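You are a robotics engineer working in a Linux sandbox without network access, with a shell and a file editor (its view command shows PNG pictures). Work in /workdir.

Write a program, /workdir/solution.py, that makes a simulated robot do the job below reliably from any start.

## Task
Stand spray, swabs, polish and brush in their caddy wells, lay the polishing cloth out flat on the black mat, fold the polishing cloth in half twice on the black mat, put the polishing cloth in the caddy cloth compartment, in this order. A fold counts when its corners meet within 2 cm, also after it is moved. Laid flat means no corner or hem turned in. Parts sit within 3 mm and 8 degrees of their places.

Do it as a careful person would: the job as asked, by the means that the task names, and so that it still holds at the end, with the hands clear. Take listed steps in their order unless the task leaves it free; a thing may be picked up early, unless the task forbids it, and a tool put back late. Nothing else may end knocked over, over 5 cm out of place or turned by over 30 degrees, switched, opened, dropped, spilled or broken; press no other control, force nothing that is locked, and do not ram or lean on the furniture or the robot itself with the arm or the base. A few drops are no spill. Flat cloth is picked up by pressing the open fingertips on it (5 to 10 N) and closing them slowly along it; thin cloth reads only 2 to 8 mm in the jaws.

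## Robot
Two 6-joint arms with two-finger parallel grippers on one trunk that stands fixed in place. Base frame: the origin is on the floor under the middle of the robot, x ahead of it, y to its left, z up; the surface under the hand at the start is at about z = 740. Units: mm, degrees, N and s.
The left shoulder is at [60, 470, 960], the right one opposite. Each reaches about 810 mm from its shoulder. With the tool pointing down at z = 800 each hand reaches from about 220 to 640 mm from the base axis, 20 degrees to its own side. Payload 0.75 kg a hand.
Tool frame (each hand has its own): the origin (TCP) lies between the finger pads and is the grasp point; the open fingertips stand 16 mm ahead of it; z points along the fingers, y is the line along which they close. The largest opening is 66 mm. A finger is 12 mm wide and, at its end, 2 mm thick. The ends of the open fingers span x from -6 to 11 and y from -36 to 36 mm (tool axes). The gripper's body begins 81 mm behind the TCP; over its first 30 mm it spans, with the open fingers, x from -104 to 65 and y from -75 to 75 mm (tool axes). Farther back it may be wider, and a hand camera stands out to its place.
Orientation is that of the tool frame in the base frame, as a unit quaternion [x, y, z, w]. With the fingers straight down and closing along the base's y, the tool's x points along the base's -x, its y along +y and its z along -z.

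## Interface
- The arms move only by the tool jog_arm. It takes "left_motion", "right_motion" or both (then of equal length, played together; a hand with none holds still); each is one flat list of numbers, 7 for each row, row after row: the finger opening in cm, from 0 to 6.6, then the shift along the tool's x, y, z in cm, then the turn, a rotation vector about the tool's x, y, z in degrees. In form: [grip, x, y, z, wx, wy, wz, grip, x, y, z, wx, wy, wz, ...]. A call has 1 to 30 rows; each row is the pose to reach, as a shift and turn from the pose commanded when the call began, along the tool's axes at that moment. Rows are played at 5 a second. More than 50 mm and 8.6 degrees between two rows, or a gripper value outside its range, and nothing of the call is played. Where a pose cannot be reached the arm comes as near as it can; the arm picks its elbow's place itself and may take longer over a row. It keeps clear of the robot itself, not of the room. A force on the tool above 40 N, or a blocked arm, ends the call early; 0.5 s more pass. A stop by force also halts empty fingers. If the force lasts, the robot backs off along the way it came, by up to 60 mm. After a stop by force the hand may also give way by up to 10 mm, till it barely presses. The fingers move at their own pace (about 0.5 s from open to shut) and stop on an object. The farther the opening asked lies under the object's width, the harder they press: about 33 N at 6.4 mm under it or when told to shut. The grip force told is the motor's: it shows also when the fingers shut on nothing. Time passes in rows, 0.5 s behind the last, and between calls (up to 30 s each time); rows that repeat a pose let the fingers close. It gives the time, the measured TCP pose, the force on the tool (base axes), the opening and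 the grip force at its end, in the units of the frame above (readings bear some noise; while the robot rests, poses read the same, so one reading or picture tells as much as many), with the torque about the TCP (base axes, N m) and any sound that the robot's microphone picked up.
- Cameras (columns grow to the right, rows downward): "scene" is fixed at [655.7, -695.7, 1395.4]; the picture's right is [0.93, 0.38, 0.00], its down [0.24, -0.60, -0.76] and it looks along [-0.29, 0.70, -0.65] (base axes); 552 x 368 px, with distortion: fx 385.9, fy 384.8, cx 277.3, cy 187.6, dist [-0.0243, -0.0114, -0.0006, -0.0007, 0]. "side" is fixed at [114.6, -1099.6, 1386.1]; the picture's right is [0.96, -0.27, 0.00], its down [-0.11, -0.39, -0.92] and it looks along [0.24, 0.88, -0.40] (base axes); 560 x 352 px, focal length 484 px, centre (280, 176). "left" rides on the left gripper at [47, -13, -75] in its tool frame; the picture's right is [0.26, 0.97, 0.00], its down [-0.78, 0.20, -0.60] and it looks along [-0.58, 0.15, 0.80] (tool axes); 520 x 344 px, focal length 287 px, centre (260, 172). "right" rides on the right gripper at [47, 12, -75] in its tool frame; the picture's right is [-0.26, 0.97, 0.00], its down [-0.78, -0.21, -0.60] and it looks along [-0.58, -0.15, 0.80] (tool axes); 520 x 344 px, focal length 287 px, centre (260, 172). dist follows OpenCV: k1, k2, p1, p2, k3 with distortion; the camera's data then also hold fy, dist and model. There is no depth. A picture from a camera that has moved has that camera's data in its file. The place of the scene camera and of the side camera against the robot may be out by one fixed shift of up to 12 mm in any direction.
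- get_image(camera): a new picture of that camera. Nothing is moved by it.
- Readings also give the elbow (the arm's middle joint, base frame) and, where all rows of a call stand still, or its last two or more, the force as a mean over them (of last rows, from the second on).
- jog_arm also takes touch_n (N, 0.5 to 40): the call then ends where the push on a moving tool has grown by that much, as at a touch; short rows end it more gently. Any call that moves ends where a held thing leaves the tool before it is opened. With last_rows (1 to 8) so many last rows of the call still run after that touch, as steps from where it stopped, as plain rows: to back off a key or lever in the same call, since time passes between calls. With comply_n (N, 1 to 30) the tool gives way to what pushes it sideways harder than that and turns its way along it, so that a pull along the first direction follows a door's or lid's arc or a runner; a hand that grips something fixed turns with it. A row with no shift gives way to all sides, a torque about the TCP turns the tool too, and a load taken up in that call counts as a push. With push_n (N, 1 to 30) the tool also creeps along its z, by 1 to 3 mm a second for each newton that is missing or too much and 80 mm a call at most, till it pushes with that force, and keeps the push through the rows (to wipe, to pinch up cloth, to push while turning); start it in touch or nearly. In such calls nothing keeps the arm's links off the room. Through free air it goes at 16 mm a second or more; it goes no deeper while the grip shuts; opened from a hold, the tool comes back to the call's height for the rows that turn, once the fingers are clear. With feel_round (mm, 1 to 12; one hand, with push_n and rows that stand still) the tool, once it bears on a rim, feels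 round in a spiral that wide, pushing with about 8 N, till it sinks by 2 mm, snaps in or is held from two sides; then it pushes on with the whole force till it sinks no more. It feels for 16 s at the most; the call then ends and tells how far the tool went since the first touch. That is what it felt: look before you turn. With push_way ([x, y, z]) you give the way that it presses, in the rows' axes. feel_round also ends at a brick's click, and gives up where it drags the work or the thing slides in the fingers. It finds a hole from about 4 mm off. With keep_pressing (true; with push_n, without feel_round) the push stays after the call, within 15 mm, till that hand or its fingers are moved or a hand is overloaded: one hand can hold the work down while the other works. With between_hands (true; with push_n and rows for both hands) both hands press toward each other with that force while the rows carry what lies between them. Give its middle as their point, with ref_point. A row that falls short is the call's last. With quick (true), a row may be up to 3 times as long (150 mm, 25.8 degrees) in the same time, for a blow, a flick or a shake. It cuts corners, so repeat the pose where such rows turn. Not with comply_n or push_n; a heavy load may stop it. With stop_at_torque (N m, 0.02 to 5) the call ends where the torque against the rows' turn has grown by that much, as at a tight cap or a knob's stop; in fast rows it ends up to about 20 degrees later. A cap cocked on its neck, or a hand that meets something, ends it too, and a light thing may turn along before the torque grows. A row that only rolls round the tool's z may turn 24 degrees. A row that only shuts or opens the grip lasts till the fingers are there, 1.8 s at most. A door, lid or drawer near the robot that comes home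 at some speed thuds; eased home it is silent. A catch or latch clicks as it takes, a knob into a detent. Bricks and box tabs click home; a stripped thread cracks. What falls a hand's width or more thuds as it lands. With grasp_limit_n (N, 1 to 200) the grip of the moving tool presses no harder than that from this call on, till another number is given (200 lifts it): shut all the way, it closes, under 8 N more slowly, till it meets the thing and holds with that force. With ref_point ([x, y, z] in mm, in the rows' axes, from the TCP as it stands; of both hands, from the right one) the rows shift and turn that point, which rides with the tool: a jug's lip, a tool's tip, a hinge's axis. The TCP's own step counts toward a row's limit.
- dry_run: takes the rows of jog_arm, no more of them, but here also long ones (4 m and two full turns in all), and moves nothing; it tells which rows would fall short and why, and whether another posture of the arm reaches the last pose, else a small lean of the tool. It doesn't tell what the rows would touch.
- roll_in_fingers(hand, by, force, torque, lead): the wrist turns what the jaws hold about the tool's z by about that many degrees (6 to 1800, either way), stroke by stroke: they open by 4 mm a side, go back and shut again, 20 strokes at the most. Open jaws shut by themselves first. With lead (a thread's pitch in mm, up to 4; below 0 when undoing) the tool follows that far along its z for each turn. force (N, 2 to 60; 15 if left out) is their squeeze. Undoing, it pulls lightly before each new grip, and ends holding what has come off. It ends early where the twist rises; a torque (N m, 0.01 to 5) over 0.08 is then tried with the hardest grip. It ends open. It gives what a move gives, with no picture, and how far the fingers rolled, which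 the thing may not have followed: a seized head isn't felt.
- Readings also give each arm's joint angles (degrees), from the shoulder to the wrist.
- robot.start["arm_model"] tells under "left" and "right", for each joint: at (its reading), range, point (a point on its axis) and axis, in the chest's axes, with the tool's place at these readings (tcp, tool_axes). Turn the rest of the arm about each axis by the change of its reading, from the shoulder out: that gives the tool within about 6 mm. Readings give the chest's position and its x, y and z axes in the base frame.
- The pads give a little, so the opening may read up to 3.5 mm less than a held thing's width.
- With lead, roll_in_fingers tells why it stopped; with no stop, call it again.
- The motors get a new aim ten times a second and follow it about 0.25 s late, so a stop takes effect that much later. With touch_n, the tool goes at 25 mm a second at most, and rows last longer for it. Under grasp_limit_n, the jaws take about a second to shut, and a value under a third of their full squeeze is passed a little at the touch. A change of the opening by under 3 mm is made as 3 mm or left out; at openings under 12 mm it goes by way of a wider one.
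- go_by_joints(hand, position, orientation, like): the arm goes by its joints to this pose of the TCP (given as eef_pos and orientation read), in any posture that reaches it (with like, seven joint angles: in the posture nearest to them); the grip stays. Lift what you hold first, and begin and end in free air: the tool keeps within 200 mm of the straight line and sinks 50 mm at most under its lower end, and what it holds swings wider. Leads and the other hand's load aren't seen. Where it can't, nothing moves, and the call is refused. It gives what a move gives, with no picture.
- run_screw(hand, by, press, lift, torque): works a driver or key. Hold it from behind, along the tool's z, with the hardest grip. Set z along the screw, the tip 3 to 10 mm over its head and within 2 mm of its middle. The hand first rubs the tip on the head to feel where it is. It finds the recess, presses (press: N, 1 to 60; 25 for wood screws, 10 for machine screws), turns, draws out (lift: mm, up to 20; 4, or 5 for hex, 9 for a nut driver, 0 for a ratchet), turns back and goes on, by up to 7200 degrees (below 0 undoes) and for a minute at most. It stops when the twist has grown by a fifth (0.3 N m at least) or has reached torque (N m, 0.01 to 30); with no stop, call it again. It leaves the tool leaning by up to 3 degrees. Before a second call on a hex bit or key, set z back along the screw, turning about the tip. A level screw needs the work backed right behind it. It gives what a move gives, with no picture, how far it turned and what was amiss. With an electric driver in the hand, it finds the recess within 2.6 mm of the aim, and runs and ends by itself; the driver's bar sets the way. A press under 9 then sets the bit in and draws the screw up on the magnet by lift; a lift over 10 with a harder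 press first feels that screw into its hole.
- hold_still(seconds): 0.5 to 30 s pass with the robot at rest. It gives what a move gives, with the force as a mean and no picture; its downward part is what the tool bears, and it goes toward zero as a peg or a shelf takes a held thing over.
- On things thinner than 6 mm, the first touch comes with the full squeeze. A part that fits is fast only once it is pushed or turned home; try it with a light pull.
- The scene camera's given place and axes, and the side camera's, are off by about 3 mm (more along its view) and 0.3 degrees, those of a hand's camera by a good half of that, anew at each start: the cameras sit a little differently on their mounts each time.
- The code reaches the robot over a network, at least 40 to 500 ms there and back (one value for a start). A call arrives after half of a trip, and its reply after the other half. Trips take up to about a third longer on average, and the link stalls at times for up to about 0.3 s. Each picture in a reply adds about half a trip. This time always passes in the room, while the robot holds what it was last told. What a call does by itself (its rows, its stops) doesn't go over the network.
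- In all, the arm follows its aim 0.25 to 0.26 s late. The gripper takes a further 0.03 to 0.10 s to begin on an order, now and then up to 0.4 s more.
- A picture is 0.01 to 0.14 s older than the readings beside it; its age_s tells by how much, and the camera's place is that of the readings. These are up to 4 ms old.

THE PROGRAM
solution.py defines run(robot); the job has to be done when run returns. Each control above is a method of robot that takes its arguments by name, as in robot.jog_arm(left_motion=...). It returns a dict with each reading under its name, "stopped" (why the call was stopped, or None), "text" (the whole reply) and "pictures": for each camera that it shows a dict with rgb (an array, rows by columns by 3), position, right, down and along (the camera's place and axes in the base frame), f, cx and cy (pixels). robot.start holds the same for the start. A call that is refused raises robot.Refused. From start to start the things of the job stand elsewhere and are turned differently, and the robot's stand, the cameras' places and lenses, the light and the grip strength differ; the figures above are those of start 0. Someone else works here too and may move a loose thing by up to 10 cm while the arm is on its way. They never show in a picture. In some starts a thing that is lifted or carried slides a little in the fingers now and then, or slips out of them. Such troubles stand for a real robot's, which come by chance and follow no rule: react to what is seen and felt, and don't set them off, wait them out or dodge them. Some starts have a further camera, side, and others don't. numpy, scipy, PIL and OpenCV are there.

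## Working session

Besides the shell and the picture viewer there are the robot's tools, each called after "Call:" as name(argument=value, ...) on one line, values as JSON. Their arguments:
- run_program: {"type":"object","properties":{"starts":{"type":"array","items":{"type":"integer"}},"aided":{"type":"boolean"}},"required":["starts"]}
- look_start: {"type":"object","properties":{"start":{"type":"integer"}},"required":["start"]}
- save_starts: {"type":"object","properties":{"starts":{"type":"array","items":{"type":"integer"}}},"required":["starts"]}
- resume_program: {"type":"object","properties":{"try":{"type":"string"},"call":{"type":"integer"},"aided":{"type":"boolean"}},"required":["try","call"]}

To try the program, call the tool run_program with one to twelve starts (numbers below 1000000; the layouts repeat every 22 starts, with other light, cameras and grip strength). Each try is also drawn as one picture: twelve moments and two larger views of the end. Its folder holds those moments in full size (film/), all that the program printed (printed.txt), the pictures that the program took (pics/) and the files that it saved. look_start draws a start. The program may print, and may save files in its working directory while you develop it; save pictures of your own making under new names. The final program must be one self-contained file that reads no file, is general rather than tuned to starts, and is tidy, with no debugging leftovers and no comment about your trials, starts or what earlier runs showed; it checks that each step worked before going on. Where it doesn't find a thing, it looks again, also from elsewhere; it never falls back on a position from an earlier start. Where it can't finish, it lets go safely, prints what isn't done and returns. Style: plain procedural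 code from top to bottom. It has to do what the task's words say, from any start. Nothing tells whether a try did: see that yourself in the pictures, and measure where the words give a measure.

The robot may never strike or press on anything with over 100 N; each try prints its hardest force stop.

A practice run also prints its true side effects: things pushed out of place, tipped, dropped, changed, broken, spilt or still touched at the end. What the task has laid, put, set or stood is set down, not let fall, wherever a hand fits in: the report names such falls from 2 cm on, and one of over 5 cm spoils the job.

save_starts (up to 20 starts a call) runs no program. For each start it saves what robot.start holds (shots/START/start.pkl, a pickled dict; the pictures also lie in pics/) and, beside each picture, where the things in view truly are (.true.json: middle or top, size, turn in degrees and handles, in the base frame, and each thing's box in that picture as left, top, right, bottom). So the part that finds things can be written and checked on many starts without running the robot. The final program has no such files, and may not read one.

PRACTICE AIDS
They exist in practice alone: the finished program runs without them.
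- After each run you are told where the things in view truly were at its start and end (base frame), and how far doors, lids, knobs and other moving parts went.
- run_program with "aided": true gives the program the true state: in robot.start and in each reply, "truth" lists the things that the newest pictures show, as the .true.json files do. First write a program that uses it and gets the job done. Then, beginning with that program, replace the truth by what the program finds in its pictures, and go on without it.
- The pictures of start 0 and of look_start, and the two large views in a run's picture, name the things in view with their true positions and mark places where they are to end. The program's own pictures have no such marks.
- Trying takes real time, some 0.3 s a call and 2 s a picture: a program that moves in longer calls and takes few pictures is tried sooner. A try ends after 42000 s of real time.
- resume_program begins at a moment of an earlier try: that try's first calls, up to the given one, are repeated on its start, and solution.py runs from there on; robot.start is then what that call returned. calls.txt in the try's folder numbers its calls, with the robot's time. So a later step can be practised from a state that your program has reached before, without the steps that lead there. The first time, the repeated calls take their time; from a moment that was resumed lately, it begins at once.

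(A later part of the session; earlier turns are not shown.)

```bash
cd /workdir; for d in runs/041_start217 runs/041_start283 runs/042_start649; do echo == $d; tail -8 $d/dbg.txt | cut -c1-260; done; cat dev/sum.py | head -30
```

```text
== runs/041_start217
[194 t242] shut [4.8, 3.6]
[201 t256] hang [2.2, 2.5] D244,246,283,287,390,360 top303 (11,-149,281)(4,134,277)(8,150,31)(-23,-136,39)
[205 t264] lay [2.2, 2.5] D265,256,272,295,393,376 top44 (-129,-145,22)(-131,127,13)(124,156,1)(136,-138,1)
[213 t276] down D256,261,285,295,394,383 top22
[216 t281] hold 1 0.14 280 ['c1:9', 'c0:11']
[229 t296] SEE turn s0.93 288x301 S265,293,267,295 d9,4,15,6 h5 o0.93 D267,264,292,295,405,387 top22 | 5.72 [-59.2   3. ] ([[525, 84, 744], [548, -208, 741], [286, -243, 741], [260, 51, 741]], 0.93, 762.0)
[229 t296] CHECKPOINT 3
real 1133
== runs/041_start283
[196 t239] shut [2.2, 2.2]
[203 t253] hang [2.2, 2.2] D236,247,280,284,377,364 top302 (6,-142,279)(10,138,278)(8,143,31)(-24,-139,44)
[207 t260] lay [2.2, 2.2] D241,261,274,280,392,354 top42 (-126,-145,18)(-124,130,15)(136,147,1)(115,-132,1)
[215 t272] down D238,263,282,281,392,360 top21
[218 t278] hold 0 0.15 280 ['c1:9', 'c0:11']
[231 t292] SEE turn s0.94 292x304 S257,293,259,292 d9,12,11,22 h5 o0.94 D255,256,294,281,406,361 top24 | 2.80 [-52.5   8. ] ([[545, 81, 744], [541, -213, 741], [285, -232, 741], [292, 49, 741]], 0.94, 764.0)
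[231 t292] CHECKPOINT 3
real 1079
== runs/042_start649
[142 t193] shut [2.5, 2.5]
[149 t206] hang [2.2, 2.5] D235,244,268,279,374,353 top303 (1,-141,35)(-12,127,31)(4,147,274)(7,-133,270)
[153 t214] lay [2.2, 2.5] D234,239,289,272,375,358 top42 (117,-150,3)(119,140,1)(-120,141,16)(-116,-131,8)
[161 t225] down D208,224,288,280,370,342 top22
[164 t230] hold 0 0.22 280 ['c3:22', 'c2:4']
[177 t246] SEE turn s0.84 267x302 S241,299,229,289 d9,6,36,3 h7 o0.82 D196,212,288,281,364,335 top23 | 2.98 [-26.   27.1] ([[311, 84, 743], [337, -203, 741], [549, -192, 743], [507, 86, 743]], 0.82, 763.0)
[177 t246] CHECKPOINT 4
real 751
"""sum.py rundirs: one line per cloth step (env X = more line kinds)"""
import sys,re,os
for d in sorted(sys.argv[1:],key=lambda d:(d.split('_')[0],int(d.split('start')[-1].strip('/')))):
    L=open(d+'/dbg.txt').read().split('\n')
    v=[l[l.index('{'):].replace("'",'').replace(': ','=').replace(', ',',') for l in L if '] variant' in l]
    out=f"== {d[5:]} {v[0] if v else ''} {L[-2]} {L[-4][-60:] if 'Error' in L[-4] or 'Unfin' in L[-4] else ''}"; on=False
    for l in L:
        l=re.sub(r'np\.float64\(([-\d.]+)\)',r'\1',l)
        if '] SEE ' in l: on=True; out+='\n '+l[1:l.index(' ')]+' '+l[l.index('SEE')+4:l.index('|')+1]
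        elif on and l.startswith('[') and '] ' in l:
            w=l[l.index(']')+2:].strip()
            if w.startswith('REPLY'):
                w='LOST'+re.search(r'\((\w)',w)[1] if 'held thing left' in w else 'OOR' if 'out of reach' in w else w[6:50]
                if not out.endswith(w+';'): out+=' '+w+';'
            elif w.startswith('corners'): pass
            elif w.split()[0] in ('shut','thick','TRY')+tuple(os.environ.get('X','').split()) or (w.startswith('shifts') and 'None' in w):
                out+=' '+w.replace(', ',',').replace('  ',' ')[:110]+';'
            elif w.startswith('wiped'): out+=' '+w[:7]+';'
    print(out)
```

```bash
cd /workdir; X='hold' python3 dev/sum.py runs/041_* | sed 's/{steps[^}]*depth=/{depth=/' | cut -c1-230
```

```text
== 041_start173 {} real 1199 
 91 - s0.34 181x269 S138,266,186,131 d29,8,23,5 h40 o0.35 D146,174,86,218,261,113 top44 | shut [2.3];
 129 pull s0.47 208x276 S88,224,185,276 d78,3,17,7 h21 o0.47 D125,190,85,273,257,179 top43 | shut [2.9,2.0]; hold 0 0.55 295 ['','c2:9'];
 179 spread s0.85 289x302 S277,286,228,292 d7,7,7,3 h16 o0.85 D208,276,287,286,409,334 top23 |
 218 draw s0.97 299x302 S290,292,262,296 d6,4,3,27 h4 o0.97 D251,288,292,283,419,367 top15 | LOSTr; shut [2.0,2.3]; hold 0 9 226 ['','c2:7'];
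 265 turn s0.88 277x297 S261,294,244,292 d5,2,31,3 h7 o0.87 D204,242,292,270,386,327 top24 |
== 041_start174 {} real 1425 
 87 - s0.32 171x274 S131,273,30,243 d62,10,29,2 h38 o0.34 D123,180,82,209,262,89 top41 | shut [2.5];
 125 pull s0.56 255x279 S175,166,239,253 d10,1,1,67 h21 o0.55 D161,211,84,260,269,204 top39 |
 152 unroll s0.55 242x281 S179,149,227,255 d8,10,1,68 h19 o0.55 D162,210,66,272,250,208 top42 |
 179 unroll s0.53 233x277 S181,144,212,254 d8,11,5,69 h20 o0.53 D152,207,64,272,239,205 top44 | shut [1.9,2.2]; hold 0 0.38 295 ['c3:9','c2:6'];
 240 spread s0.89 290x301 S276,288,235,289 d7,8,6,17 h4 o0.89 D228,277,289,280,412,345 top23 |
 279 draw s0.96 297x302 S287,286,275,287 d4,4,3,20 h5 o0.96 D267,286,286,278,415,374 top13 | shut [2.8,2.5]; hold 0 9 231 ['','c2:6'];
 325 turn s0.85 265x311 S257,306,239,291 d5,6,0,5 h13 o0.82 D219,239,291,266,381,338 top24 |
== 041_start195 {angle=0.8} real 1483 
 91 - s0.34 181x270 S138,267,185,131 d32,9,20,9 h40 o0.35 D146,174,86,218,261,113 top44 | shut [2.1];
 130 pull s0.55 263x271 S263,60,242,241 d13,50,19,72 h20 o0.54 D164,199,84,255,261,203 top40 |
 157 unroll s0.48 226x271 S154,262,218,145 d6,23,3,51 h28 o0.48 D177,150,104,256,254,180 top41 |
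 184 unroll s0.45 217x275 S158,256,205,143 d6,38,2,53 h40 o0.46 D166,150,101,254,251,160 top40 | shut [2.1,1.8]; hold 2 0.24 295 ['','c2:9'];
 233 spread s0.91 291x301 S272,287,243,293 d7,5,3,40 h10 o0.91 D221,270,286,276,410,331 top19 |
 272 draw s0.97 300x301 S290,285,254,295 d7,4,2,32 h5 o0.96 D252,289,284,264,416,350 top11 | shut [2.3,2.3]; hold 0 9 247 ['','c2:7'];
 328 turn s0.90 274x303 S264,289,268,291 d4,2,9,2 h4 o0.90 D237,243,289,288,387,363 top22 |
== 041_start196 {angle=0.8} real 1254 
 86 - s0.32 171x276 S129,271,37,238 d60,11,27,3 h37 o0.34 D123,180,82,209,262,90 top41 | shut [3.1];
 124 pull s0.58 253x283 S169,178,238,255 d9,0,9,57 h19 o0.57 D162,211,83,259,269,204 top35 |
 150 unroll s0.53 218x284 S171,148,208,256 d10,16,14,63 h16 o0.52 D140,205,62,266,237,191 top46 |
 177 unroll s0.51 209x290 S134,185,205,260 d8,11,10,63 h18 o0.51 D132,198,65,266,237,183 top38 | shut [0.0,1.6]; TRY put back [0.0,1.6] D114,181,66,250,224,166 top36; hold 0 0.27 295 ['c3:19','c2:7'];
 213 miss s0.56 221x297 S150,181,204,291 d17,11,12,47 h14 o0.56 D145,207,66,269,244,196 top36 | shut [6.5,3.4]; hold 0 0.06 280 ['','c2:8'];
 264 turn s0.82 267x303 S261,300,229,290 d4,1,1,3 h6 o0.80 D218,232,290,267,379,334 top24 |
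== 041_start217 {depth=75,far=70} real 1133 
 90 - s0.34 182x269 S143,266,186,128 d37,9,17,15 h40 o0.35 D146,174,86,218,261,113 top44 | shut [2.5];
 128 pull s0.47 209x277 S86,223,183,276 d82,4,15,11 h15 o0.47 D125,186,85,268,255,177 top43 | shut [6.4,2.8]; hold 0 0.36 295 ['','c2:10'];
 178 spread s0.78 292x302 S280,280,176,300 d12,9,16,11 h9 o0.78 D149,278,280,288,402,286 top28 | shut [4.8,3.6]; hold 1 0.14 280 ['c1:9','c0:11'];
 229 turn s0.93 288x301 S265,293,267,295 d9,4,15,6 h5 o0.93 D267,264,292,295,405,387 top22 |
== 041_start218 {depth=75,far=70} real 913 
 89 - s0.31 170x274 S128,271,36,239 d64,9,28,1 h36 o0.34 D123,180,82,209,262,89 top41 | shut [2.9];
 127 pull s0.55 254x275 S179,163,238,250 d12,2,10,68 h29 o0.54 D163,214,84,255,272,203 top35 |
 154 unroll s0.56 258x272 S129,202,224,281 d23,14,8,44 h19 o0.56 D185,209,89,257,282,210 top43 |
 181 unroll s0.53 257x263 S194,131,244,250 d4,100,8,71 h22 o0.53 D181,198,83,252,264,209 top48 | shut [2.4,2.7]; hold 1 0.18 258 ['','c2:8'];
 232 turn s0.83 264x309 S257,303,231,288 d5,1,19,3 h11 o0.81 D219,228,287,281,376,345 top25 |
== 041_start239 {how=pinch,depth=48,far=45} real 1639 
 89 - s0.34 181x270 S140,266,185,131 d30,9,21,9 h40 o0.35 D146,174,86,218,261,113 top44 | shut [2.0];
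 127 pull s0.49 244x270 S84,218,209,278 d30,6,22,17 h17 o0.49 D159,184,84,257,252,198 top43 | shut [3.6]; TRY lifted D156,184,56,262,237,173 top85;
 162 unroll s0.50 238x265 S135,151,219,262 d9,76,4,64 h35 o0.49 D163,182,53,261,236,163 top39 | shut [7.6]; TRY lifted D161,187,53,259,232,138 top77;
 198 unroll s0.44 208x271 S129,241,84,242 d7,72,8,49 h15 o0.44 D161,179,36,259,207,142 top39 | shut [2.8,2.2]; hold 0 0.47 295 ['','c2:9'];
 249 spread s0.91 285x299 S266,278,251,294 d12,5,4,26 h5 o0.90 D250,266,279,273,400,354 top20 |
 288 draw s0.96 299x299 S288,280,263,293 d10,4,2,27 h8 o0.95 D264,289,278,273,413,366 top17 | shut [2.2,2.4]; hold 0 9 233 ['','c2:7'];
 334 turn s0.87 277x299 S263,297,248,288 d2,7,11,3 h6 o0.85 D232,245,288,274,388,348 top24 |
== 041_start240 {how=pinch,depth=48,far=45} real 1331 
 88 - s0.32 173x276 S129,274,30,244 d60,10,27,1 h38 o0.34 D123,180,82,209,262,90 top41 | shut [2.1];
 126 pull s0.58 255x284 S174,174,241,253 d9,2,6,61 h21 o0.57 D164,212,83,261,269,207 top35 | shut [7.0]; TRY lifted D153,216,70,258,255,183 top71;
 161 unroll s0.52 229x285 S152,174,176,257 d8,19,15,67 h24 o0.52 D155,215,45,265,243,187 top42 | shut [6.8]; TRY lifted D161,217,16,256,233,157 top72;
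 196 unroll s0.49 214x283 S146,172,170,257 d7,22,11,69 h13 o0.49 D153,214,13,263,219,165 top46 | shut [2.2,2.5]; hold 2 0.21 280 ['c3:21','c2:7'];
 246 turn s0.79 245x302 S232,300,231,289 d3,1,10,2 h7 o0.77 D225,223,289,273,364,355 top24 |
== 041_start261 {angle=1.7} real 1246 
 91 - s0.34 181x269 S146,265,186,126 d29,9,20,5 h40 o0.35 D146,174,86,218,261,113 top44 | shut [2.8];
 129 pull s0.53 254x272 S83,223,226,282 d16,25,19,43 h17 o0.52 D169,184,85,264,253,207 top44 |
 155 unroll s0.51 245x270 S88,214,228,284 d7,54,13,49 h22 o0.51 D175,167,104,266,258,213 top48 | shut [2.5,2.7]; hold 0 0.48 295 ['c3:23','c2:9'];
 205 spread s0.89 289x304 S280,291,248,292 d8,5,5,2 h13 o0.89 D223,280,289,291,412,351 top20 |
 244 draw s0.97 302x301 S290,281,263,296 d8,4,4,31 h6 o0.97 D252,289,278,279,414,359 top15 | shut [2.4,2.7]; hold 0 9 237 ['','c2:6'];
 290 turn s0.90 280x300 S269,295,242,294 d5,3,28,3 h5 o0.89 D234,247,291,284,389,360 top25 |
== 041_start262 {angle=1.7} real 1008 
 86 - s0.31 171x276 S129,275,35,240 d59,9,28,1 h38 o0.34 D123,180,82,209,262,90 top41 | shut [2.6];
 124 pull s0.56 255x278 S178,162,241,253 d10,1,2,63 h20 o0.55 D164,209,84,258,268,205 top37 |
 150 unroll s0.54 251x275 S183,131,241,254 d10,43,2,71 h23 o0.54 D167,208,59,259,248,200 top45 |
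 177 unroll s0.51 246x262 S234,60,237,251 d5,66,10,64 h25 o0.51 D166,198,56,252,232,203 top51 | LOSTl; shut [1.9,1.6]; hold 1 0.20 258 ['','c2:7'];
 239 turn s0.82 263x296 S242,292,234,292 d6,15,3,3 h8 o0.79 D209,218,290,284,369,347 top24 |
== 041_start283 {how=pinch,depth=42,far=30,angle=1.0} real 1079 
 91 - s0.34 181x269 S141,267,185,130 d29,8,22,6 h40 o0.35 D146,174,86,218,261,113 top44 | shut [2.2];
 130 pull s0.46 205x274 S90,218,177,274 d94,3,18,7 h18 o0.46 D118,186,84,268,251,174 top43 | shut [3.1,2.4]; hold 0 0.81 295 ['','c2:10'];
 180 spread s0.74 270x298 S259,284,163,296 d13,11,14,11 h5 o0.74 D114,235,283,270,371,252 top23 | shut [2.2,2.2]; hold 0 0.15 280 ['c1:9','c0:11'];
 231 turn s0.94 292x304 S257,293,259,292 d9,12,11,22 h5 o0.94 D255,256,294,281,406,361 top24 |
== 041_start284 {how=pinch,depth=42,far=30,angle=1.0} real 1399 
 87 - s0.31 171x273 S128,262,41,242 d67,9,26,6 h38 o0.34 D123,180,82,209,262,90 top41 | shut [2.4];
 125 pull s0.57 256x277 S179,168,238,252 d8,1,2,68 h20 o0.56 D160,214,84,255,271,202 top37 | shut [2.2,2.4]; hold 0 0.40 295 ['','c2:8'];
 175 spread s0.88 287x305 S274,290,238,292 d4,8,7,7 h14 o0.88 D225,273,292,276,412,337 top22 |
 214 draw s0.98 301x301 S286,296,260,293 d6,3,4,30 h3 o0.98 D257,285,298,266,420,359 top11 | shut [1.9,2.2]; hold 0 9 245 ['','c2:5'];
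 265 turn s0.66 267x269 S223,265,174,254 d6,10,32,22 h46 o0.65 D147,194,256,243,302,300 top36 |
```

```bash
cd /workdir; X='step half' python3 dev/sum.py runs/042_* | sed 's/,depth=[^}]*}/}/; s/ D[0-9,]* top[0-9]*;/;/g' | cut -c1-250
```

```text
== 042_start596 {off=-8} real 1810 
 36 - s0.34 198x268 S145,252,205,136 d47,2,31,60 h48 o0.34 D171,172,91,244,261,138 top44 | shut [2.6];
 74 pull s0.61 278x282 S134,214,247,291 d26,7,20,16 h28 o0.60 D224,209,89,294,277,262 top41 | LOSTl; shut [2.3,2.0];
 125 spread s0.96 297x300 S275,290,285,296 d10,6,3,4 h5 o0.96 D284,273,289,297,411,397 top12 |
 164 draw s0.99 302x300 S289,286,293,296 d9,3,2,3 h3 o0.98 D292,286,284,297,416,404 top9 |
 204 iron s0.98 305x300 S289,296,296,293 d4,1,1,1 h3 o0.98 D294,290,296,293,408,422 top7 | shut [2.0,1.2]; OOR;
 247 fold1 s0.50 152x302 S143,298,144,296 d2,8,3,1 h5 o0.51 D3,14,297,297,297,297 top18 (4,149,2)(5,-148,1)(-9,-149,1)(0,149,1) | shut 3.50; TRY tip 45 [39,67,94,121]; step 3.80; step 3.50; step 3.80; step 3.80; half [3.5,3.8];
 352 fold2 s0.26 158x154 S152,145,150,138 d5,6,5,6 h1 o0.26 D4,12,8,13,17,8 top24 (-5,4,1)(3,4,4)(6,-8,2)(-4,0,2) |
== 042_start605 {off=-8} real 1863 
 36 - s0.36 201x292 S137,258,222,123 d17,24,19,26 h41 o0.37 D174,180,97,243,277,141 top44 | shut [2.3];
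 74 pull s0.63 275x295 S159,208,253,292 d13,1,27,20 h26 o0.63 D234,200,105,295,284,270 top37 |
 100 unroll s0.59 267x294 S286,66,248,293 d9,72,2,34 h28 o0.59 D223,197,97,295,274,263 top36 |
 127 unroll s0.59 264x293 S283,71,237,293 d9,70,3,34 h24 o0.59 D216,197,101,296,273,263 top34 | shut [2.5,2.5];
 176 spread s0.96 291x302 S275,289,284,297 d5,5,4,4 h5 o0.95 D283,272,286,298,408,397 top13 |
 215 draw s0.99 303x302 S291,284,292,297 d6,3,5,3 h5 o0.98 D291,289,282,297,414,406 top10 |
 256 iron s0.97 297x312 S294,297,293,291 d2,3,2,1 h4 o0.96 D292,290,295,292,405,422 top7 | shut [2.5,2.0];
 299 fold1 s0.51 153x305 S142,300,147,295 d2,6,5,2 h5 o0.51 D4,4,296,299,295,300 top11 (3,147,3)(-1,-150,3)(-4,-148,1)(2,151,1) | LOSTl; shut 3.10; TRY tip 41 [39,67,95,122]; step 3.20; LOSTr; step 2.90; LOSTr; step 3.10; step 3.80; half [2.9,3.8];
 402 fold2 s0.26 157x158 S149,146,150,139 d5,13,3,4 h2 o0.26 D5,6,8,6,5,10 top26 (-3,-1,1)(0,4,7)(2,2,2)(1,-5,2) |
== 042_start618 {off=-8,again=36.0} real 2913 
 36 - s0.35 200x268 S149,254,203,132 d71,2,30,18857 h49 o0.34 D171,172,91,244,261,138 top44 | shut [2.1];
 74 pull s0.60 278x281 S125,220,252,292 d22,8,20,15 h26 o0.59 D225,206,91,295,277,262 top42 |
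 100 unroll s0.61 261x297 S180,170,248,295 d13,9,9,25 h27 o0.60 D224,202,90,296,268,268 top37 |
 127 unroll s0.59 259x296 S179,172,229,294 d15,12,9,25 h22 o0.58 D213,202,93,297,262,269 top37 | shut [2.7,2.3];
 177 spread s0.97 296x300 S277,292,286,295 d9,8,3,3 h4 o0.96 D284,275,291,295,411,399 top12 |
 215 draw s1.00 302x302 S289,288,294,295 d10,3,3,3 h4 o0.98 D291,289,287,295,415,407 top8 |
 256 iron s0.97 296x310 S289,294,293,291 d3,2,0,2 h4 o0.96 D290,288,294,292,403,420 top7 | shut [2.3,2.3]; OOR;
 300 fold1 s0.50 153x305 S142,300,144,293 d0,8,5,1 h7 o0.51 D5,3,295,298,293,300 top12 (2,146,3)(0,-149,3)(-2,-148,1)(0,151,1) | shut 2.70; TRY tip 45 [39,66,93,120]; step 2.90; step 3.60; LOSTr; step 7.00;
 379 slip s0.45 156x285 S133,282,139,250 d6,13,12,2 h11 o0.46 D11,19,255,282,272,266 top26 | shut [3.8,2.7]; OOR;
 432 again s0.37 156x301 S131,246,154,282 d16,0,1,5 h53 o0.38 D136,10,236,291,246,285 top33 | shut [2.3,2.5]; TRY unfold False 25.00 251 turn;
 478 turn s0.76 272x302 S201,270,268,299 d10,3,11,2 h32 o0.75 D244,153,260,295,371,297 top29 |
== 042_start627 {off=-8,again=36.0} real 1817 
 36 - s0.36 199x289 S137,259,219,120 d15,25,21,14 h42 o0.37 D174,180,97,242,277,141 top44 | shut [2.3];
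 74 pull s0.63 275x294 S160,206,252,293 d12,0,27,20 h27 o0.63 D233,197,105,294,283,267 top38 |
 100 unroll s0.60 267x294 S285,67,248,293 d9,40,4,32 h27 o0.60 D222,196,103,295,279,263 top34 |
 126 unroll s0.58 259x295 S153,193,237,293 d11,2,5,31 h24 o0.58 D214,195,107,295,279,261 top34 | shut [2.3,2.2];
 186 spread s0.93 286x303 S275,289,273,295 d6,7,3,1 h11 o0.93 D274,273,288,296,408,393 top18 |
 224 draw s0.99 300x301 S287,290,289,296 d8,5,3,1 h5 o0.98 D288,286,289,298,416,405 top9 |
 265 iron s0.96 295x311 S290,295,289,290 d2,1,1,2 h5 o0.95 D289,287,294,291,399,422 top9 | shut [2.2,1.9];
 309 fold1 s0.50 151x306 S143,303,141,294 d3,8,6,2 h6 o0.51 D8,7,296,298,291,303 top12 (4,145,2)(1,-151,3)(-5,-146,1)(0,152,2) | shut 3.40; TRY tip 41 [39,66,93,120]; step 3.20; step 3.80; step 3.40; step 3.70; half [3.2,3.7];
 409 fold2 s0.26 154x154 S149,145,149,143 d3,6,3,5 h1 o0.26 D16,7,13,3,14,10 top19 (-10,4,2)(2,3,8)(3,-2,3)(4,-5,2) |
== 042_start640 {off=-8,least=0.7,spoil=1} real 2237 
 36 - s0.34 199x268 S147,249,204,134 d60,1,24,211 h49 o0.34 D171,172,91,244,261,138 top44 | LOSTr; shut [2.3];
 77 pull s0.60 265x293 S180,171,249,292 d11,6,11,26 h27 o0.59 D224,208,90,294,277,262 top41 |
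 104 unroll s0.60 254x297 S179,167,245,296 d10,8,10,26 h26 o0.59 D221,203,89,296,266,267 top33 | shut [2.9,2.9];
 154 spread s0.93 289x301 S266,292,265,294 d17,7,2,10 h5 o0.93 D263,264,293,294,403,386 top22 |
 193 draw s0.99 299x301 S285,292,291,295 d7,5,2,3 h4 o0.97 D292,285,293,294,417,407 top11 |
 234 iron s0.94 292x311 S287,295,287,289 d2,0,0,1 h5 o0.94 D287,285,295,290,396,422 top10 | LOSTl; shut [2.3,1.7]; OOR;
 278 fold1 s0.51 157x312 S138,295,151,294 d1,7,14,5 h6 o0.52 D27,14,298,297,285,311 top16 (10,143,1)(5,-156,1)(-1,-142,1)(-14,155,2) | thick [3.6,3.0]; shut [3.6,3.0]; TRY put back [3.6,2.9]; TRY unfold False 25.00 284 miss;
 321 miss s0.50 158x314 S139,295,152,293 d1,3,18,3 h10 o0.51 D31,17,296,297,280,312 top13 | thick [3.6,2.3]; shut [3.6,2.3]; TRY put back [3.6,2.3]; OOR; TRY unfold False 37.50 288 miss;
 364 miss s0.50 158x306 S129,293,150,297 d4,6,13,5 h9 o0.51 D25,22,294,286,274,305 top17 | shut [3.6,2.3]; TRY unfold False 50.00 269 turn;
 410 turn s0.44 188x292 S195,274,147,196 d9,42,0,1 h43 o0.44 D46,157,278,245,275,272 top29 |
== 042_start649 {off=-8,least=0.7,spoil=1} real 751 
 36 - s0.36 199x290 S132,260,218,127 d18,21,24,16 h42 o0.37 D174,180,97,243,277,141 top44 | shut [2.5];
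 74 pull s0.63 277x291 S157,210,253,292 d15,1,32,18 h26 o0.63 D234,198,105,294,283,269 top38 |
 100 unroll s0.59 265x293 S279,64,253,292 d9,77,8,35 h27 o0.59 D228,201,97,296,279,265 top35 |
 127 unroll s0.58 261x293 S155,184,239,291 d10,33,9,32 h23 o0.58 D219,201,100,296,278,263 top34 | shut [2.5,2.5];
 177 turn s0.84 267x302 S241,299,229,289 d9,6,36,3 h7 o0.82 D196,212,288,281,364,335 top23 |
== 042_start662 {off=-8,least=0.7,spoil=1,deeper=-4.0,cross=-0.8} real 2866 
 36 - s0.34 199x268 S146,253,202,135 d66,3,33,638 h49 o0.34 D171,172,91,244,261,138 top44 | shut [2.7];
 74 pull s0.61 268x294 S181,170,247,293 d14,43,3,33 h25 o0.60 D228,209,91,294,280,264 top37 |
 100 unroll s0.64 272x299 S173,194,274,297 d16,1,16,17 h22 o0.63 D254,191,147,298,330,256 top35 |
 126 unroll s0.62 272x298 S176,171,279,297 d14,0,26,19 h25 o0.62 D281,192,137,298,327,260 top38 | LOSTr; shut [2.2,1.9];
 177 spread s0.97 296x300 S278,288,282,297 d11,4,5,3 h3 o0.96 D281,275,289,296,410,397 top12 |
 216 draw s1.00 302x301 S288,288,291,295 d10,3,5,3 h4 o0.98 D290,286,289,294,414,406 top9 |
 257 iron s0.96 296x312 S288,294,290,291 d3,2,1,2 h4 o0.95 D289,287,294,291,400,421 top7 | shut [1.9,2.2]; OOR;
 300 fold1 s0.50 154x306 S144,302,143,292 d0,10,6,1 h8 o0.51 D6,5,295,297,291,301 top12 (2,145,2)(1,-150,2)(-2,-146,1)(0,151,2) | shut 2.70; TRY tip 45 [39,67,94,121]; LOSTr; step 3.00; step 3.80; LOSTr; step 4.30; step 2.40;
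 395 slip s0.44 157x278 S148,248,137,273 d10,0,5,7 h16 o0.45 D11,5,237,248,238,247 top34 | shut [2.2,0.0]; TRY put back [2.2,0.0]; OOR;
 432 miss s0.47 159x288 S147,259,139,284 d14,1,4,9 h12 o0.46 D8,4,249,257,250,256 top33 | shut [1.9,5.4]; OOR; LOSTr;
 506 again s0.25 244x112 S241,108,188,97 d5,15,0,5 h20 o0.26 D56,20,216,210,213,209 top31 | LOSTr; shut [1.9,1.9]; OOR; None ['the right wrist leant on something, u; OOR; TRY unfold False 25.00 94 turn;
 555 turn s0.33 279x139 S256,93,212,117 d20,38,11,6 h17 o0.35 D182,30,269,129,284,131 top48 |
== 042_start671 {off=-8,least=0.7,spoil=1,deeper=-4.0,cross=-0.8} real 2828 
 36 - s0.36 200x290 S133,258,221,126 d17,24,18,22 h41 o0.37 D174,180,97,242,277,141 top44 | shut [2.4];
 74 pull s0.64 280x291 S158,210,253,292 d18,1,35,17 h26 o0.63 D235,198,106,294,285,268 top39 |
 100 unroll s0.59 270x293 S288,67,247,293 d9,68,3,39 h27 o0.59 D231,198,114,295,295,262 top37 |
 127 unroll s0.62 268x293 S154,205,268,295 d19,2,18,19 h26 o0.62 D248,194,135,296,316,262 top37 | shut [2.0,1.7];
 177 spread s0.96 293x300 S273,289,281,297 d9,7,4,5 h4 o0.94 D280,270,287,297,405,397 top13 |
 216 draw s0.99 303x301 S291,288,292,295 d9,2,4,2 h5 o0.98 D290,288,287,295,415,405 top13 | shut [1.7,1.7];
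 260 fold1 s0.51 153x305 S135,301,146,299 d1,10,6,2 h3 o0.51 D5,12,290,295,300,285 top13 (5,149,2)(-1,-142,5)(-8,-152,1)(4,144,1) | shut 2.00; TRY tip 39 [45,70,94,119]; step 3.10; step 3.10; step 8.50;
 339 slip s0.48 154x292 S134,289,134,285 d8,4,8,5 h7 o0.48 D14,26,250,288,276,262 top30 | shut [2.0,2.0]; OOR;
 392 again s0.43 138x308 S115,296,134,288 d8,4,12,3 h11 o0.43 D31,23,284,296,304,277 top20 | shut [1.7,0.0]; TRY put back [1.7,0.0]; TRY unfold False 25.00 286 miss;
 429 miss s0.43 140x309 S112,299,137,288 d8,4,4,13 h13 o0.43 D31,25,286,298,307,278 top21 | LOSTr; shut [2.0,2.4]; TRY unfold False 37.50 290 turn;
 480 turn s0.47 175x302 S134,299,130,255 d1,3,14,32 h21 o0.47 D136,30,271,216,299,189 top42 |
== 042_start684 {spoil=1} real 2418 
 36 - s0.34 200x267 S146,249,204,135 d69,1,30,603 h50 o0.34 D171,172,91,244,261,138 top44 | shut [2.2];
 75 pull s0.60 279x277 S137,211,245,284 d16,7,19,32 h26 o0.59 D218,213,90,286,281,254 top41 |
 102 unroll s0.60 267x287 S129,226,261,289 d14,7,12,29 h27 o0.60 D227,199,120,292,306,250 top37 |
 128 unroll s0.60 262x290 S135,211,257,291 d12,8,14,28 h24 o0.61 D229,202,112,294,299,255 top33 | shut [2.9,2.2];
 177 spread s0.97 297x299 S276,289,279,296 d9,5,5,11 h4 o0.96 D278,274,289,295,410,395 top12 |
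 216 draw s0.99 303x301 S288,286,290,293 d9,3,3,8 h4 o0.99 D288,288,287,294,414,404 top9 |
 257 iron s0.96 305x298 S287,293,289,290 d4,3,1,1 h4 o0.95 D287,287,293,291,401,419 top7 | shut [2.5,2.2]; OOR;
 300 fold1 s0.50 154x305 S144,299,145,291 d0,8,7,1 h9 o0.51 D5,3,296,298,294,300 top12 (2,147,4)(1,-150,3)(-2,-148,1)(-1,151,1) | shut 2.90; TRY tip 45 [39,67,95,123]; step 3.20; LOSTr; step 2.90; step 3.60; LOSTr; step 6.10;
 397 slip s0.43 162x272 S147,227,137,269 d13,0,0,15 h15 o0.43 D12,5,213,227,216,224 top39 | TRY unfold False 25.00 228 None; LOSTl; LOSTr; shut [2.2,4.0];
 446 turn s0.46 162x300 S105,293,138,295 d8,1,18,8 h10 o0.45 D62,39,251,294,290,257 top30 |
== 042_start693 {spoil=1} real 2944 
 36 - s0.36 199x291 S136,259,220,123 d17,24,21,22 h40 o0.37 D174,180,97,243,277,141 top44 | shut [2.5];
 74 pull s0.64 277x292 S155,215,253,293 d15,1,41,18 h26 o0.63 D235,199,105,295,285,268 top38 |
 100 unroll s0.60 268x292 S278,69,249,291 d9,71,10,39 h26 o0.60 D222,200,96,294,275,261 top40 |
 126 unroll s0.60 274x285 S149,189,259,291 d27,1,24,23 h25 o0.60 D229,199,97,294,280,260 top40 | LOSTl; shut [2.2,2.1];
 177 spread s0.95 293x302 S268,290,282,298 d8,6,4,8 h3 o0.95 D281,265,290,297,406,395 top14 |
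 216 draw s0.98 306x301 S291,278,292,295 d9,2,3,7 h8 o0.98 D292,289,277,295,412,403 top16 |
 257 iron s0.98 307x299 S291,295,294,292 d3,1,1,2 h3 o0.97 D293,289,295,293,406,421 top6 | shut [2.4,1.8];
 302 fold1 s0.50 152x303 S140,298,145,295 d0,6,7,1 h4 o0.51 D4,7,297,298,295,299 top13 (4,147,2)(1,-150,3)(-6,-148,1)(1,150,1) | shut 3.60; TRY tip 41 [39,67,94,121]; step 4.60; step 3.40; LOSTr; step 3.00; step 3.90;
 397 slip s0.43 159x275 S149,236,146,272 d10,0,1,4 h12 o0.44 D3,6,231,238,235,234 top40 | shut [2.4,8.1]; OOR;
 449 again s0.51 153x305 S146,292,146,297 d4,3,4,7 h2 o0.51 D7,5,290,291,294,287 top11 | shut 3.80; TRY tip 41 [39,68,96,124]; step 3.30; step 3.90; step 3.20; step 4.20; half [3.6,4.2];
 554 fold2 s0.27 160x158 S153,143,155,143 d3,12,4,5 h2 o0.27 D11,11,10,8,11,16 top15 (-5,-3,2)(-5,5,8)(5,3,3)(6,-5,1) |
== 042_start706 {spoil=1,deeper=-4.0,cross=-0.8} real 3252 
 36 - s0.35 201x268 S159,246,206,120 d79,2,27,538 h49 o0.34 D171,172,91,244,261,138 top44 | shut [2.9];
 74 pull s0.60 279x280 S123,223,254,292 d19,9,22,15 h27 o0.59 D226,206,91,294,277,263 top41 |
 100 unroll s0.59 265x295 S279,70,249,294 d14,9,4,33 h26 o0.59 D225,202,91,296,274,262 top36 |
 127 unroll s0.59 259x293 S177,165,242,292 d15,8,5,33 h24 o0.58 D221,202,89,296,271,260 top35 | shut [2.5,2.3];
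 177 spread s0.97 295x302 S280,290,286,297 d8,7,3,3 h6 o0.96 D285,276,290,297,413,399 top12 |
 216 draw s1.00 302x302 S290,290,294,296 d8,2,2,3 h3 o0.98 D292,288,288,295,418,405 top8 |
 257 iron s0.97 306x300 S291,296,293,292 d3,0,1,2 h4 o0.97 D291,291,297,291,405,423 top7 | shut [2.5,2.3]; OOR;
 300 fold1 s0.51 153x307 S144,302,146,297 d2,5,4,3 h4 o0.51 D5,5,297,298,293,302 top10 (2,147,2)(0,-151,4)(-3,-147,1)(0,151,1) | shut 4.70; TRY tip 45 [39,67,94,122]; step 3.10; LOSTr; step 3.60; step 3.20; LOSTr; step 4.10;
 391 slip s0.41 158x256 S149,228,139,252 d7,1,1,6 h8 o0.41 D11,4,218,227,217,228 top38 | shut [4.1,3.2]; OOR;
 466 again s0.31 99x305 S80,293,80,299 d2,9,0,14 h4 o0.31 D9,26,294,296,297,293 top17 | thick [6.8,7.6]; shut [6.8,7.6]; TRY put back [6.8,7.6]; OOR; TRY unfold False 25.00 286 miss;
 504 miss s0.31 98x301 S88,298,79,295 d1,14,3,6 h7 o0.31 D9,31,292,295,295,293 top21 | LOSTl; LOSTr; shut [2.0,2.2]; TRY unfold False 37.50 285 turn;
 551 turn s0.46 199x297 S76,293,190,272 d4,18,13,7 h9 o0.46 D139,12,274,277,265,281 top30 |
== 042_start715 {spoil=1,deeper=-4.0,cross=-0.8} real 3408 
 36 - s0.36 200x290 S137,256,220,122 d16,23,22,23 h41 o0.37 D174,180,97,242,277,141 top44 | shut [2.6];
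 74 pull s0.64 279x291 S156,213,252,292 d16,1,41,20 h26 o0.64 D234,201,104,294,284,270 top39 |
 100 unroll s0.60 267x292 S281,69,245,291 d8,67,7,41 h25 o0.60 D222,201,102,294,282,262 top40 |
 126 unroll s0.64 266x295 S153,215,264,294 d14,0,26,20 h26 o0.63 D237,193,136,297,312,265 top35 | LOSTr; shut [2.2,2.2];
 177 spread s0.96 293x301 S271,289,284,297 d7,3,5,7 h4 o0.95 D282,269,286,297,405,397 top13 |
 216 draw s0.99 302x301 S288,285,293,295 d8,3,4,4 h6 o0.97 D293,287,284,295,415,405 top10 |
 257 iron s0.96 294x313 S291,296,291,290 d1,1,1,2 h4 o0.96 D291,288,294,291,401,421 top7 | shut [2.2,1.9]; OOR;
 301 fold1 s0.50 152x306 S143,302,145,295 d2,7,5,2 h6 o0.51 D6,5,296,297,292,302 top11 (3,146,2)(0,-151,3)(-3,-146,1)(0,151,2) | shut 3.00; TRY tip 41 [39,67,95,122]; step 4.10; step 3.70; LOSTr; step 3.30; LOSTr; step 3.70;
 396 slip s0.42 159x267 S147,223,146,265 d5,2,1,12 h10 o0.42 D2,5,220,221,222,219 top22 | shut [3.3,3.3]; OOR; stopped in row 1 (left hand): the arm was bl;
 449 again s0.39 136x301 S107,289,135,257 d15,1,3,26 h10 o0.40 D112,3,283,288,287,285 top29 | thick [2.2,3.0]; shut [2.2,2.6]; TRY unfold False 25.00 283 turn;
 501 turn s0.85 277x304 S209,297,271,296 d5,13,13,2 h5 o0.84 D271,189,290,295,400,338 top22 |
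```

```bash
cd /workdir; grep -l "wiped" runs/*/dbg.txt | sed 's/runs.//; s/.dbg.txt//' | tr '\n' ' '
```

```text
027_start0 027_start1 027_start14 027_start21 027_start9 
```

```bash
cd /workdir; python3 dev/orth2.py view/a.png 3 200 1.3 041_173:218 041_174:279 041_195:272 041_239:288 041_261:244 041_284:214 2>&1 | tail -3; cat dev/orth2.py
```

```text
"""orth2.py out cols half scale run:call ... : enhanced top-down picture from the 4 hand pictures before that call"""
import sys,glob,re,cv2,numpy as np
sys.path.insert(0,'/workdir/dev'); from replay import *
G={'dbg':lambda *a:0}; exec(open('/workdir/src/a_core.py').read()+open('/workdir/src/c_see.py').read(),G)
out,cols,half,scale=sys.argv[1:5]; half=float(half); scale=float(scale); tiles=[]; cache={}
for a in sys.argv[5:]:
    name,calls=a.split(':'); d='/workdir/runs/'+name.replace('_','_start',1)
    for call in map(int,calls.split(',')):
        vs=list(views_of(d,G,('left','right'),span=(call-16,call)))[-4:]
        t=next((v[3]['polishing cloth'] for v in vs if 'polishing cloth' in v[3]),None)
        c=np.array(t['centre'][:2]) if t else G['frame']('mat')[:2]
        grid=G['table_grid'](c,(half,half),1/scale)[::-1,::-1]; acc=0; ws=0
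        for _,v,_,_ in vs:
            px=G['project'](v,G['at'](grid,742)); w=G['sample'](cv2.distanceTransform(np.pad(v.free,1).astype(np.uint8),cv2.DIST_L2,3)[1:-1,1:-1],px).clip(0,40)**2
            im=np.stack([G['sample'](v.rgb[...,k],px) for k in (2,1,0)],-1); m_=(G['sample'](G['cloth_colour'](v),px)>0.5)&(w>0)
            if m_.sum()>100:
                L=im.mean(2); bg=cv2.GaussianBlur(L*m_,(0,0),25*scale)/(cv2.GaussianBlur(m_*1.0,(0,0),25*scale)+1e-6); e=np.clip(170+(L/(bg+1)-1)*500,40,255); im=np.where(m_[...,None],np.stack([e,e*0.9,e*0.7],-1),im*0.6)
            acc=acc+im*w[...,None]; ws=ws+w
        im=np.ascontiguousarray((acc/(ws[...,None]+1e-6)).astype(np.uint8))
        for i,p in enumerate(t['own_corners'] if t else []):
            q=(int((c[1]+half-p[1])*scale),int((c[0]+half-p[0])*scale)); cv2.circle(im,q,2,(0,0,255),-1); cv2.putText(im,f'{i}:{p[2]-740:.0f}',q,0,0.4,(0,0,255),1)
        cv2.putText(im,f"{name} {call} {t and t['lies_open']}",(4,14),0,0.5,(0,255,255),1); tiles.append(im)
cols=int(cols); tiles+=[tiles[0]*0]*(-len(tiles)%cols)
cv2.imwrite(out,np.vstack([np.hstack(tiles[i:i+cols]) for i in range(0,len(tiles),cols)]))
```

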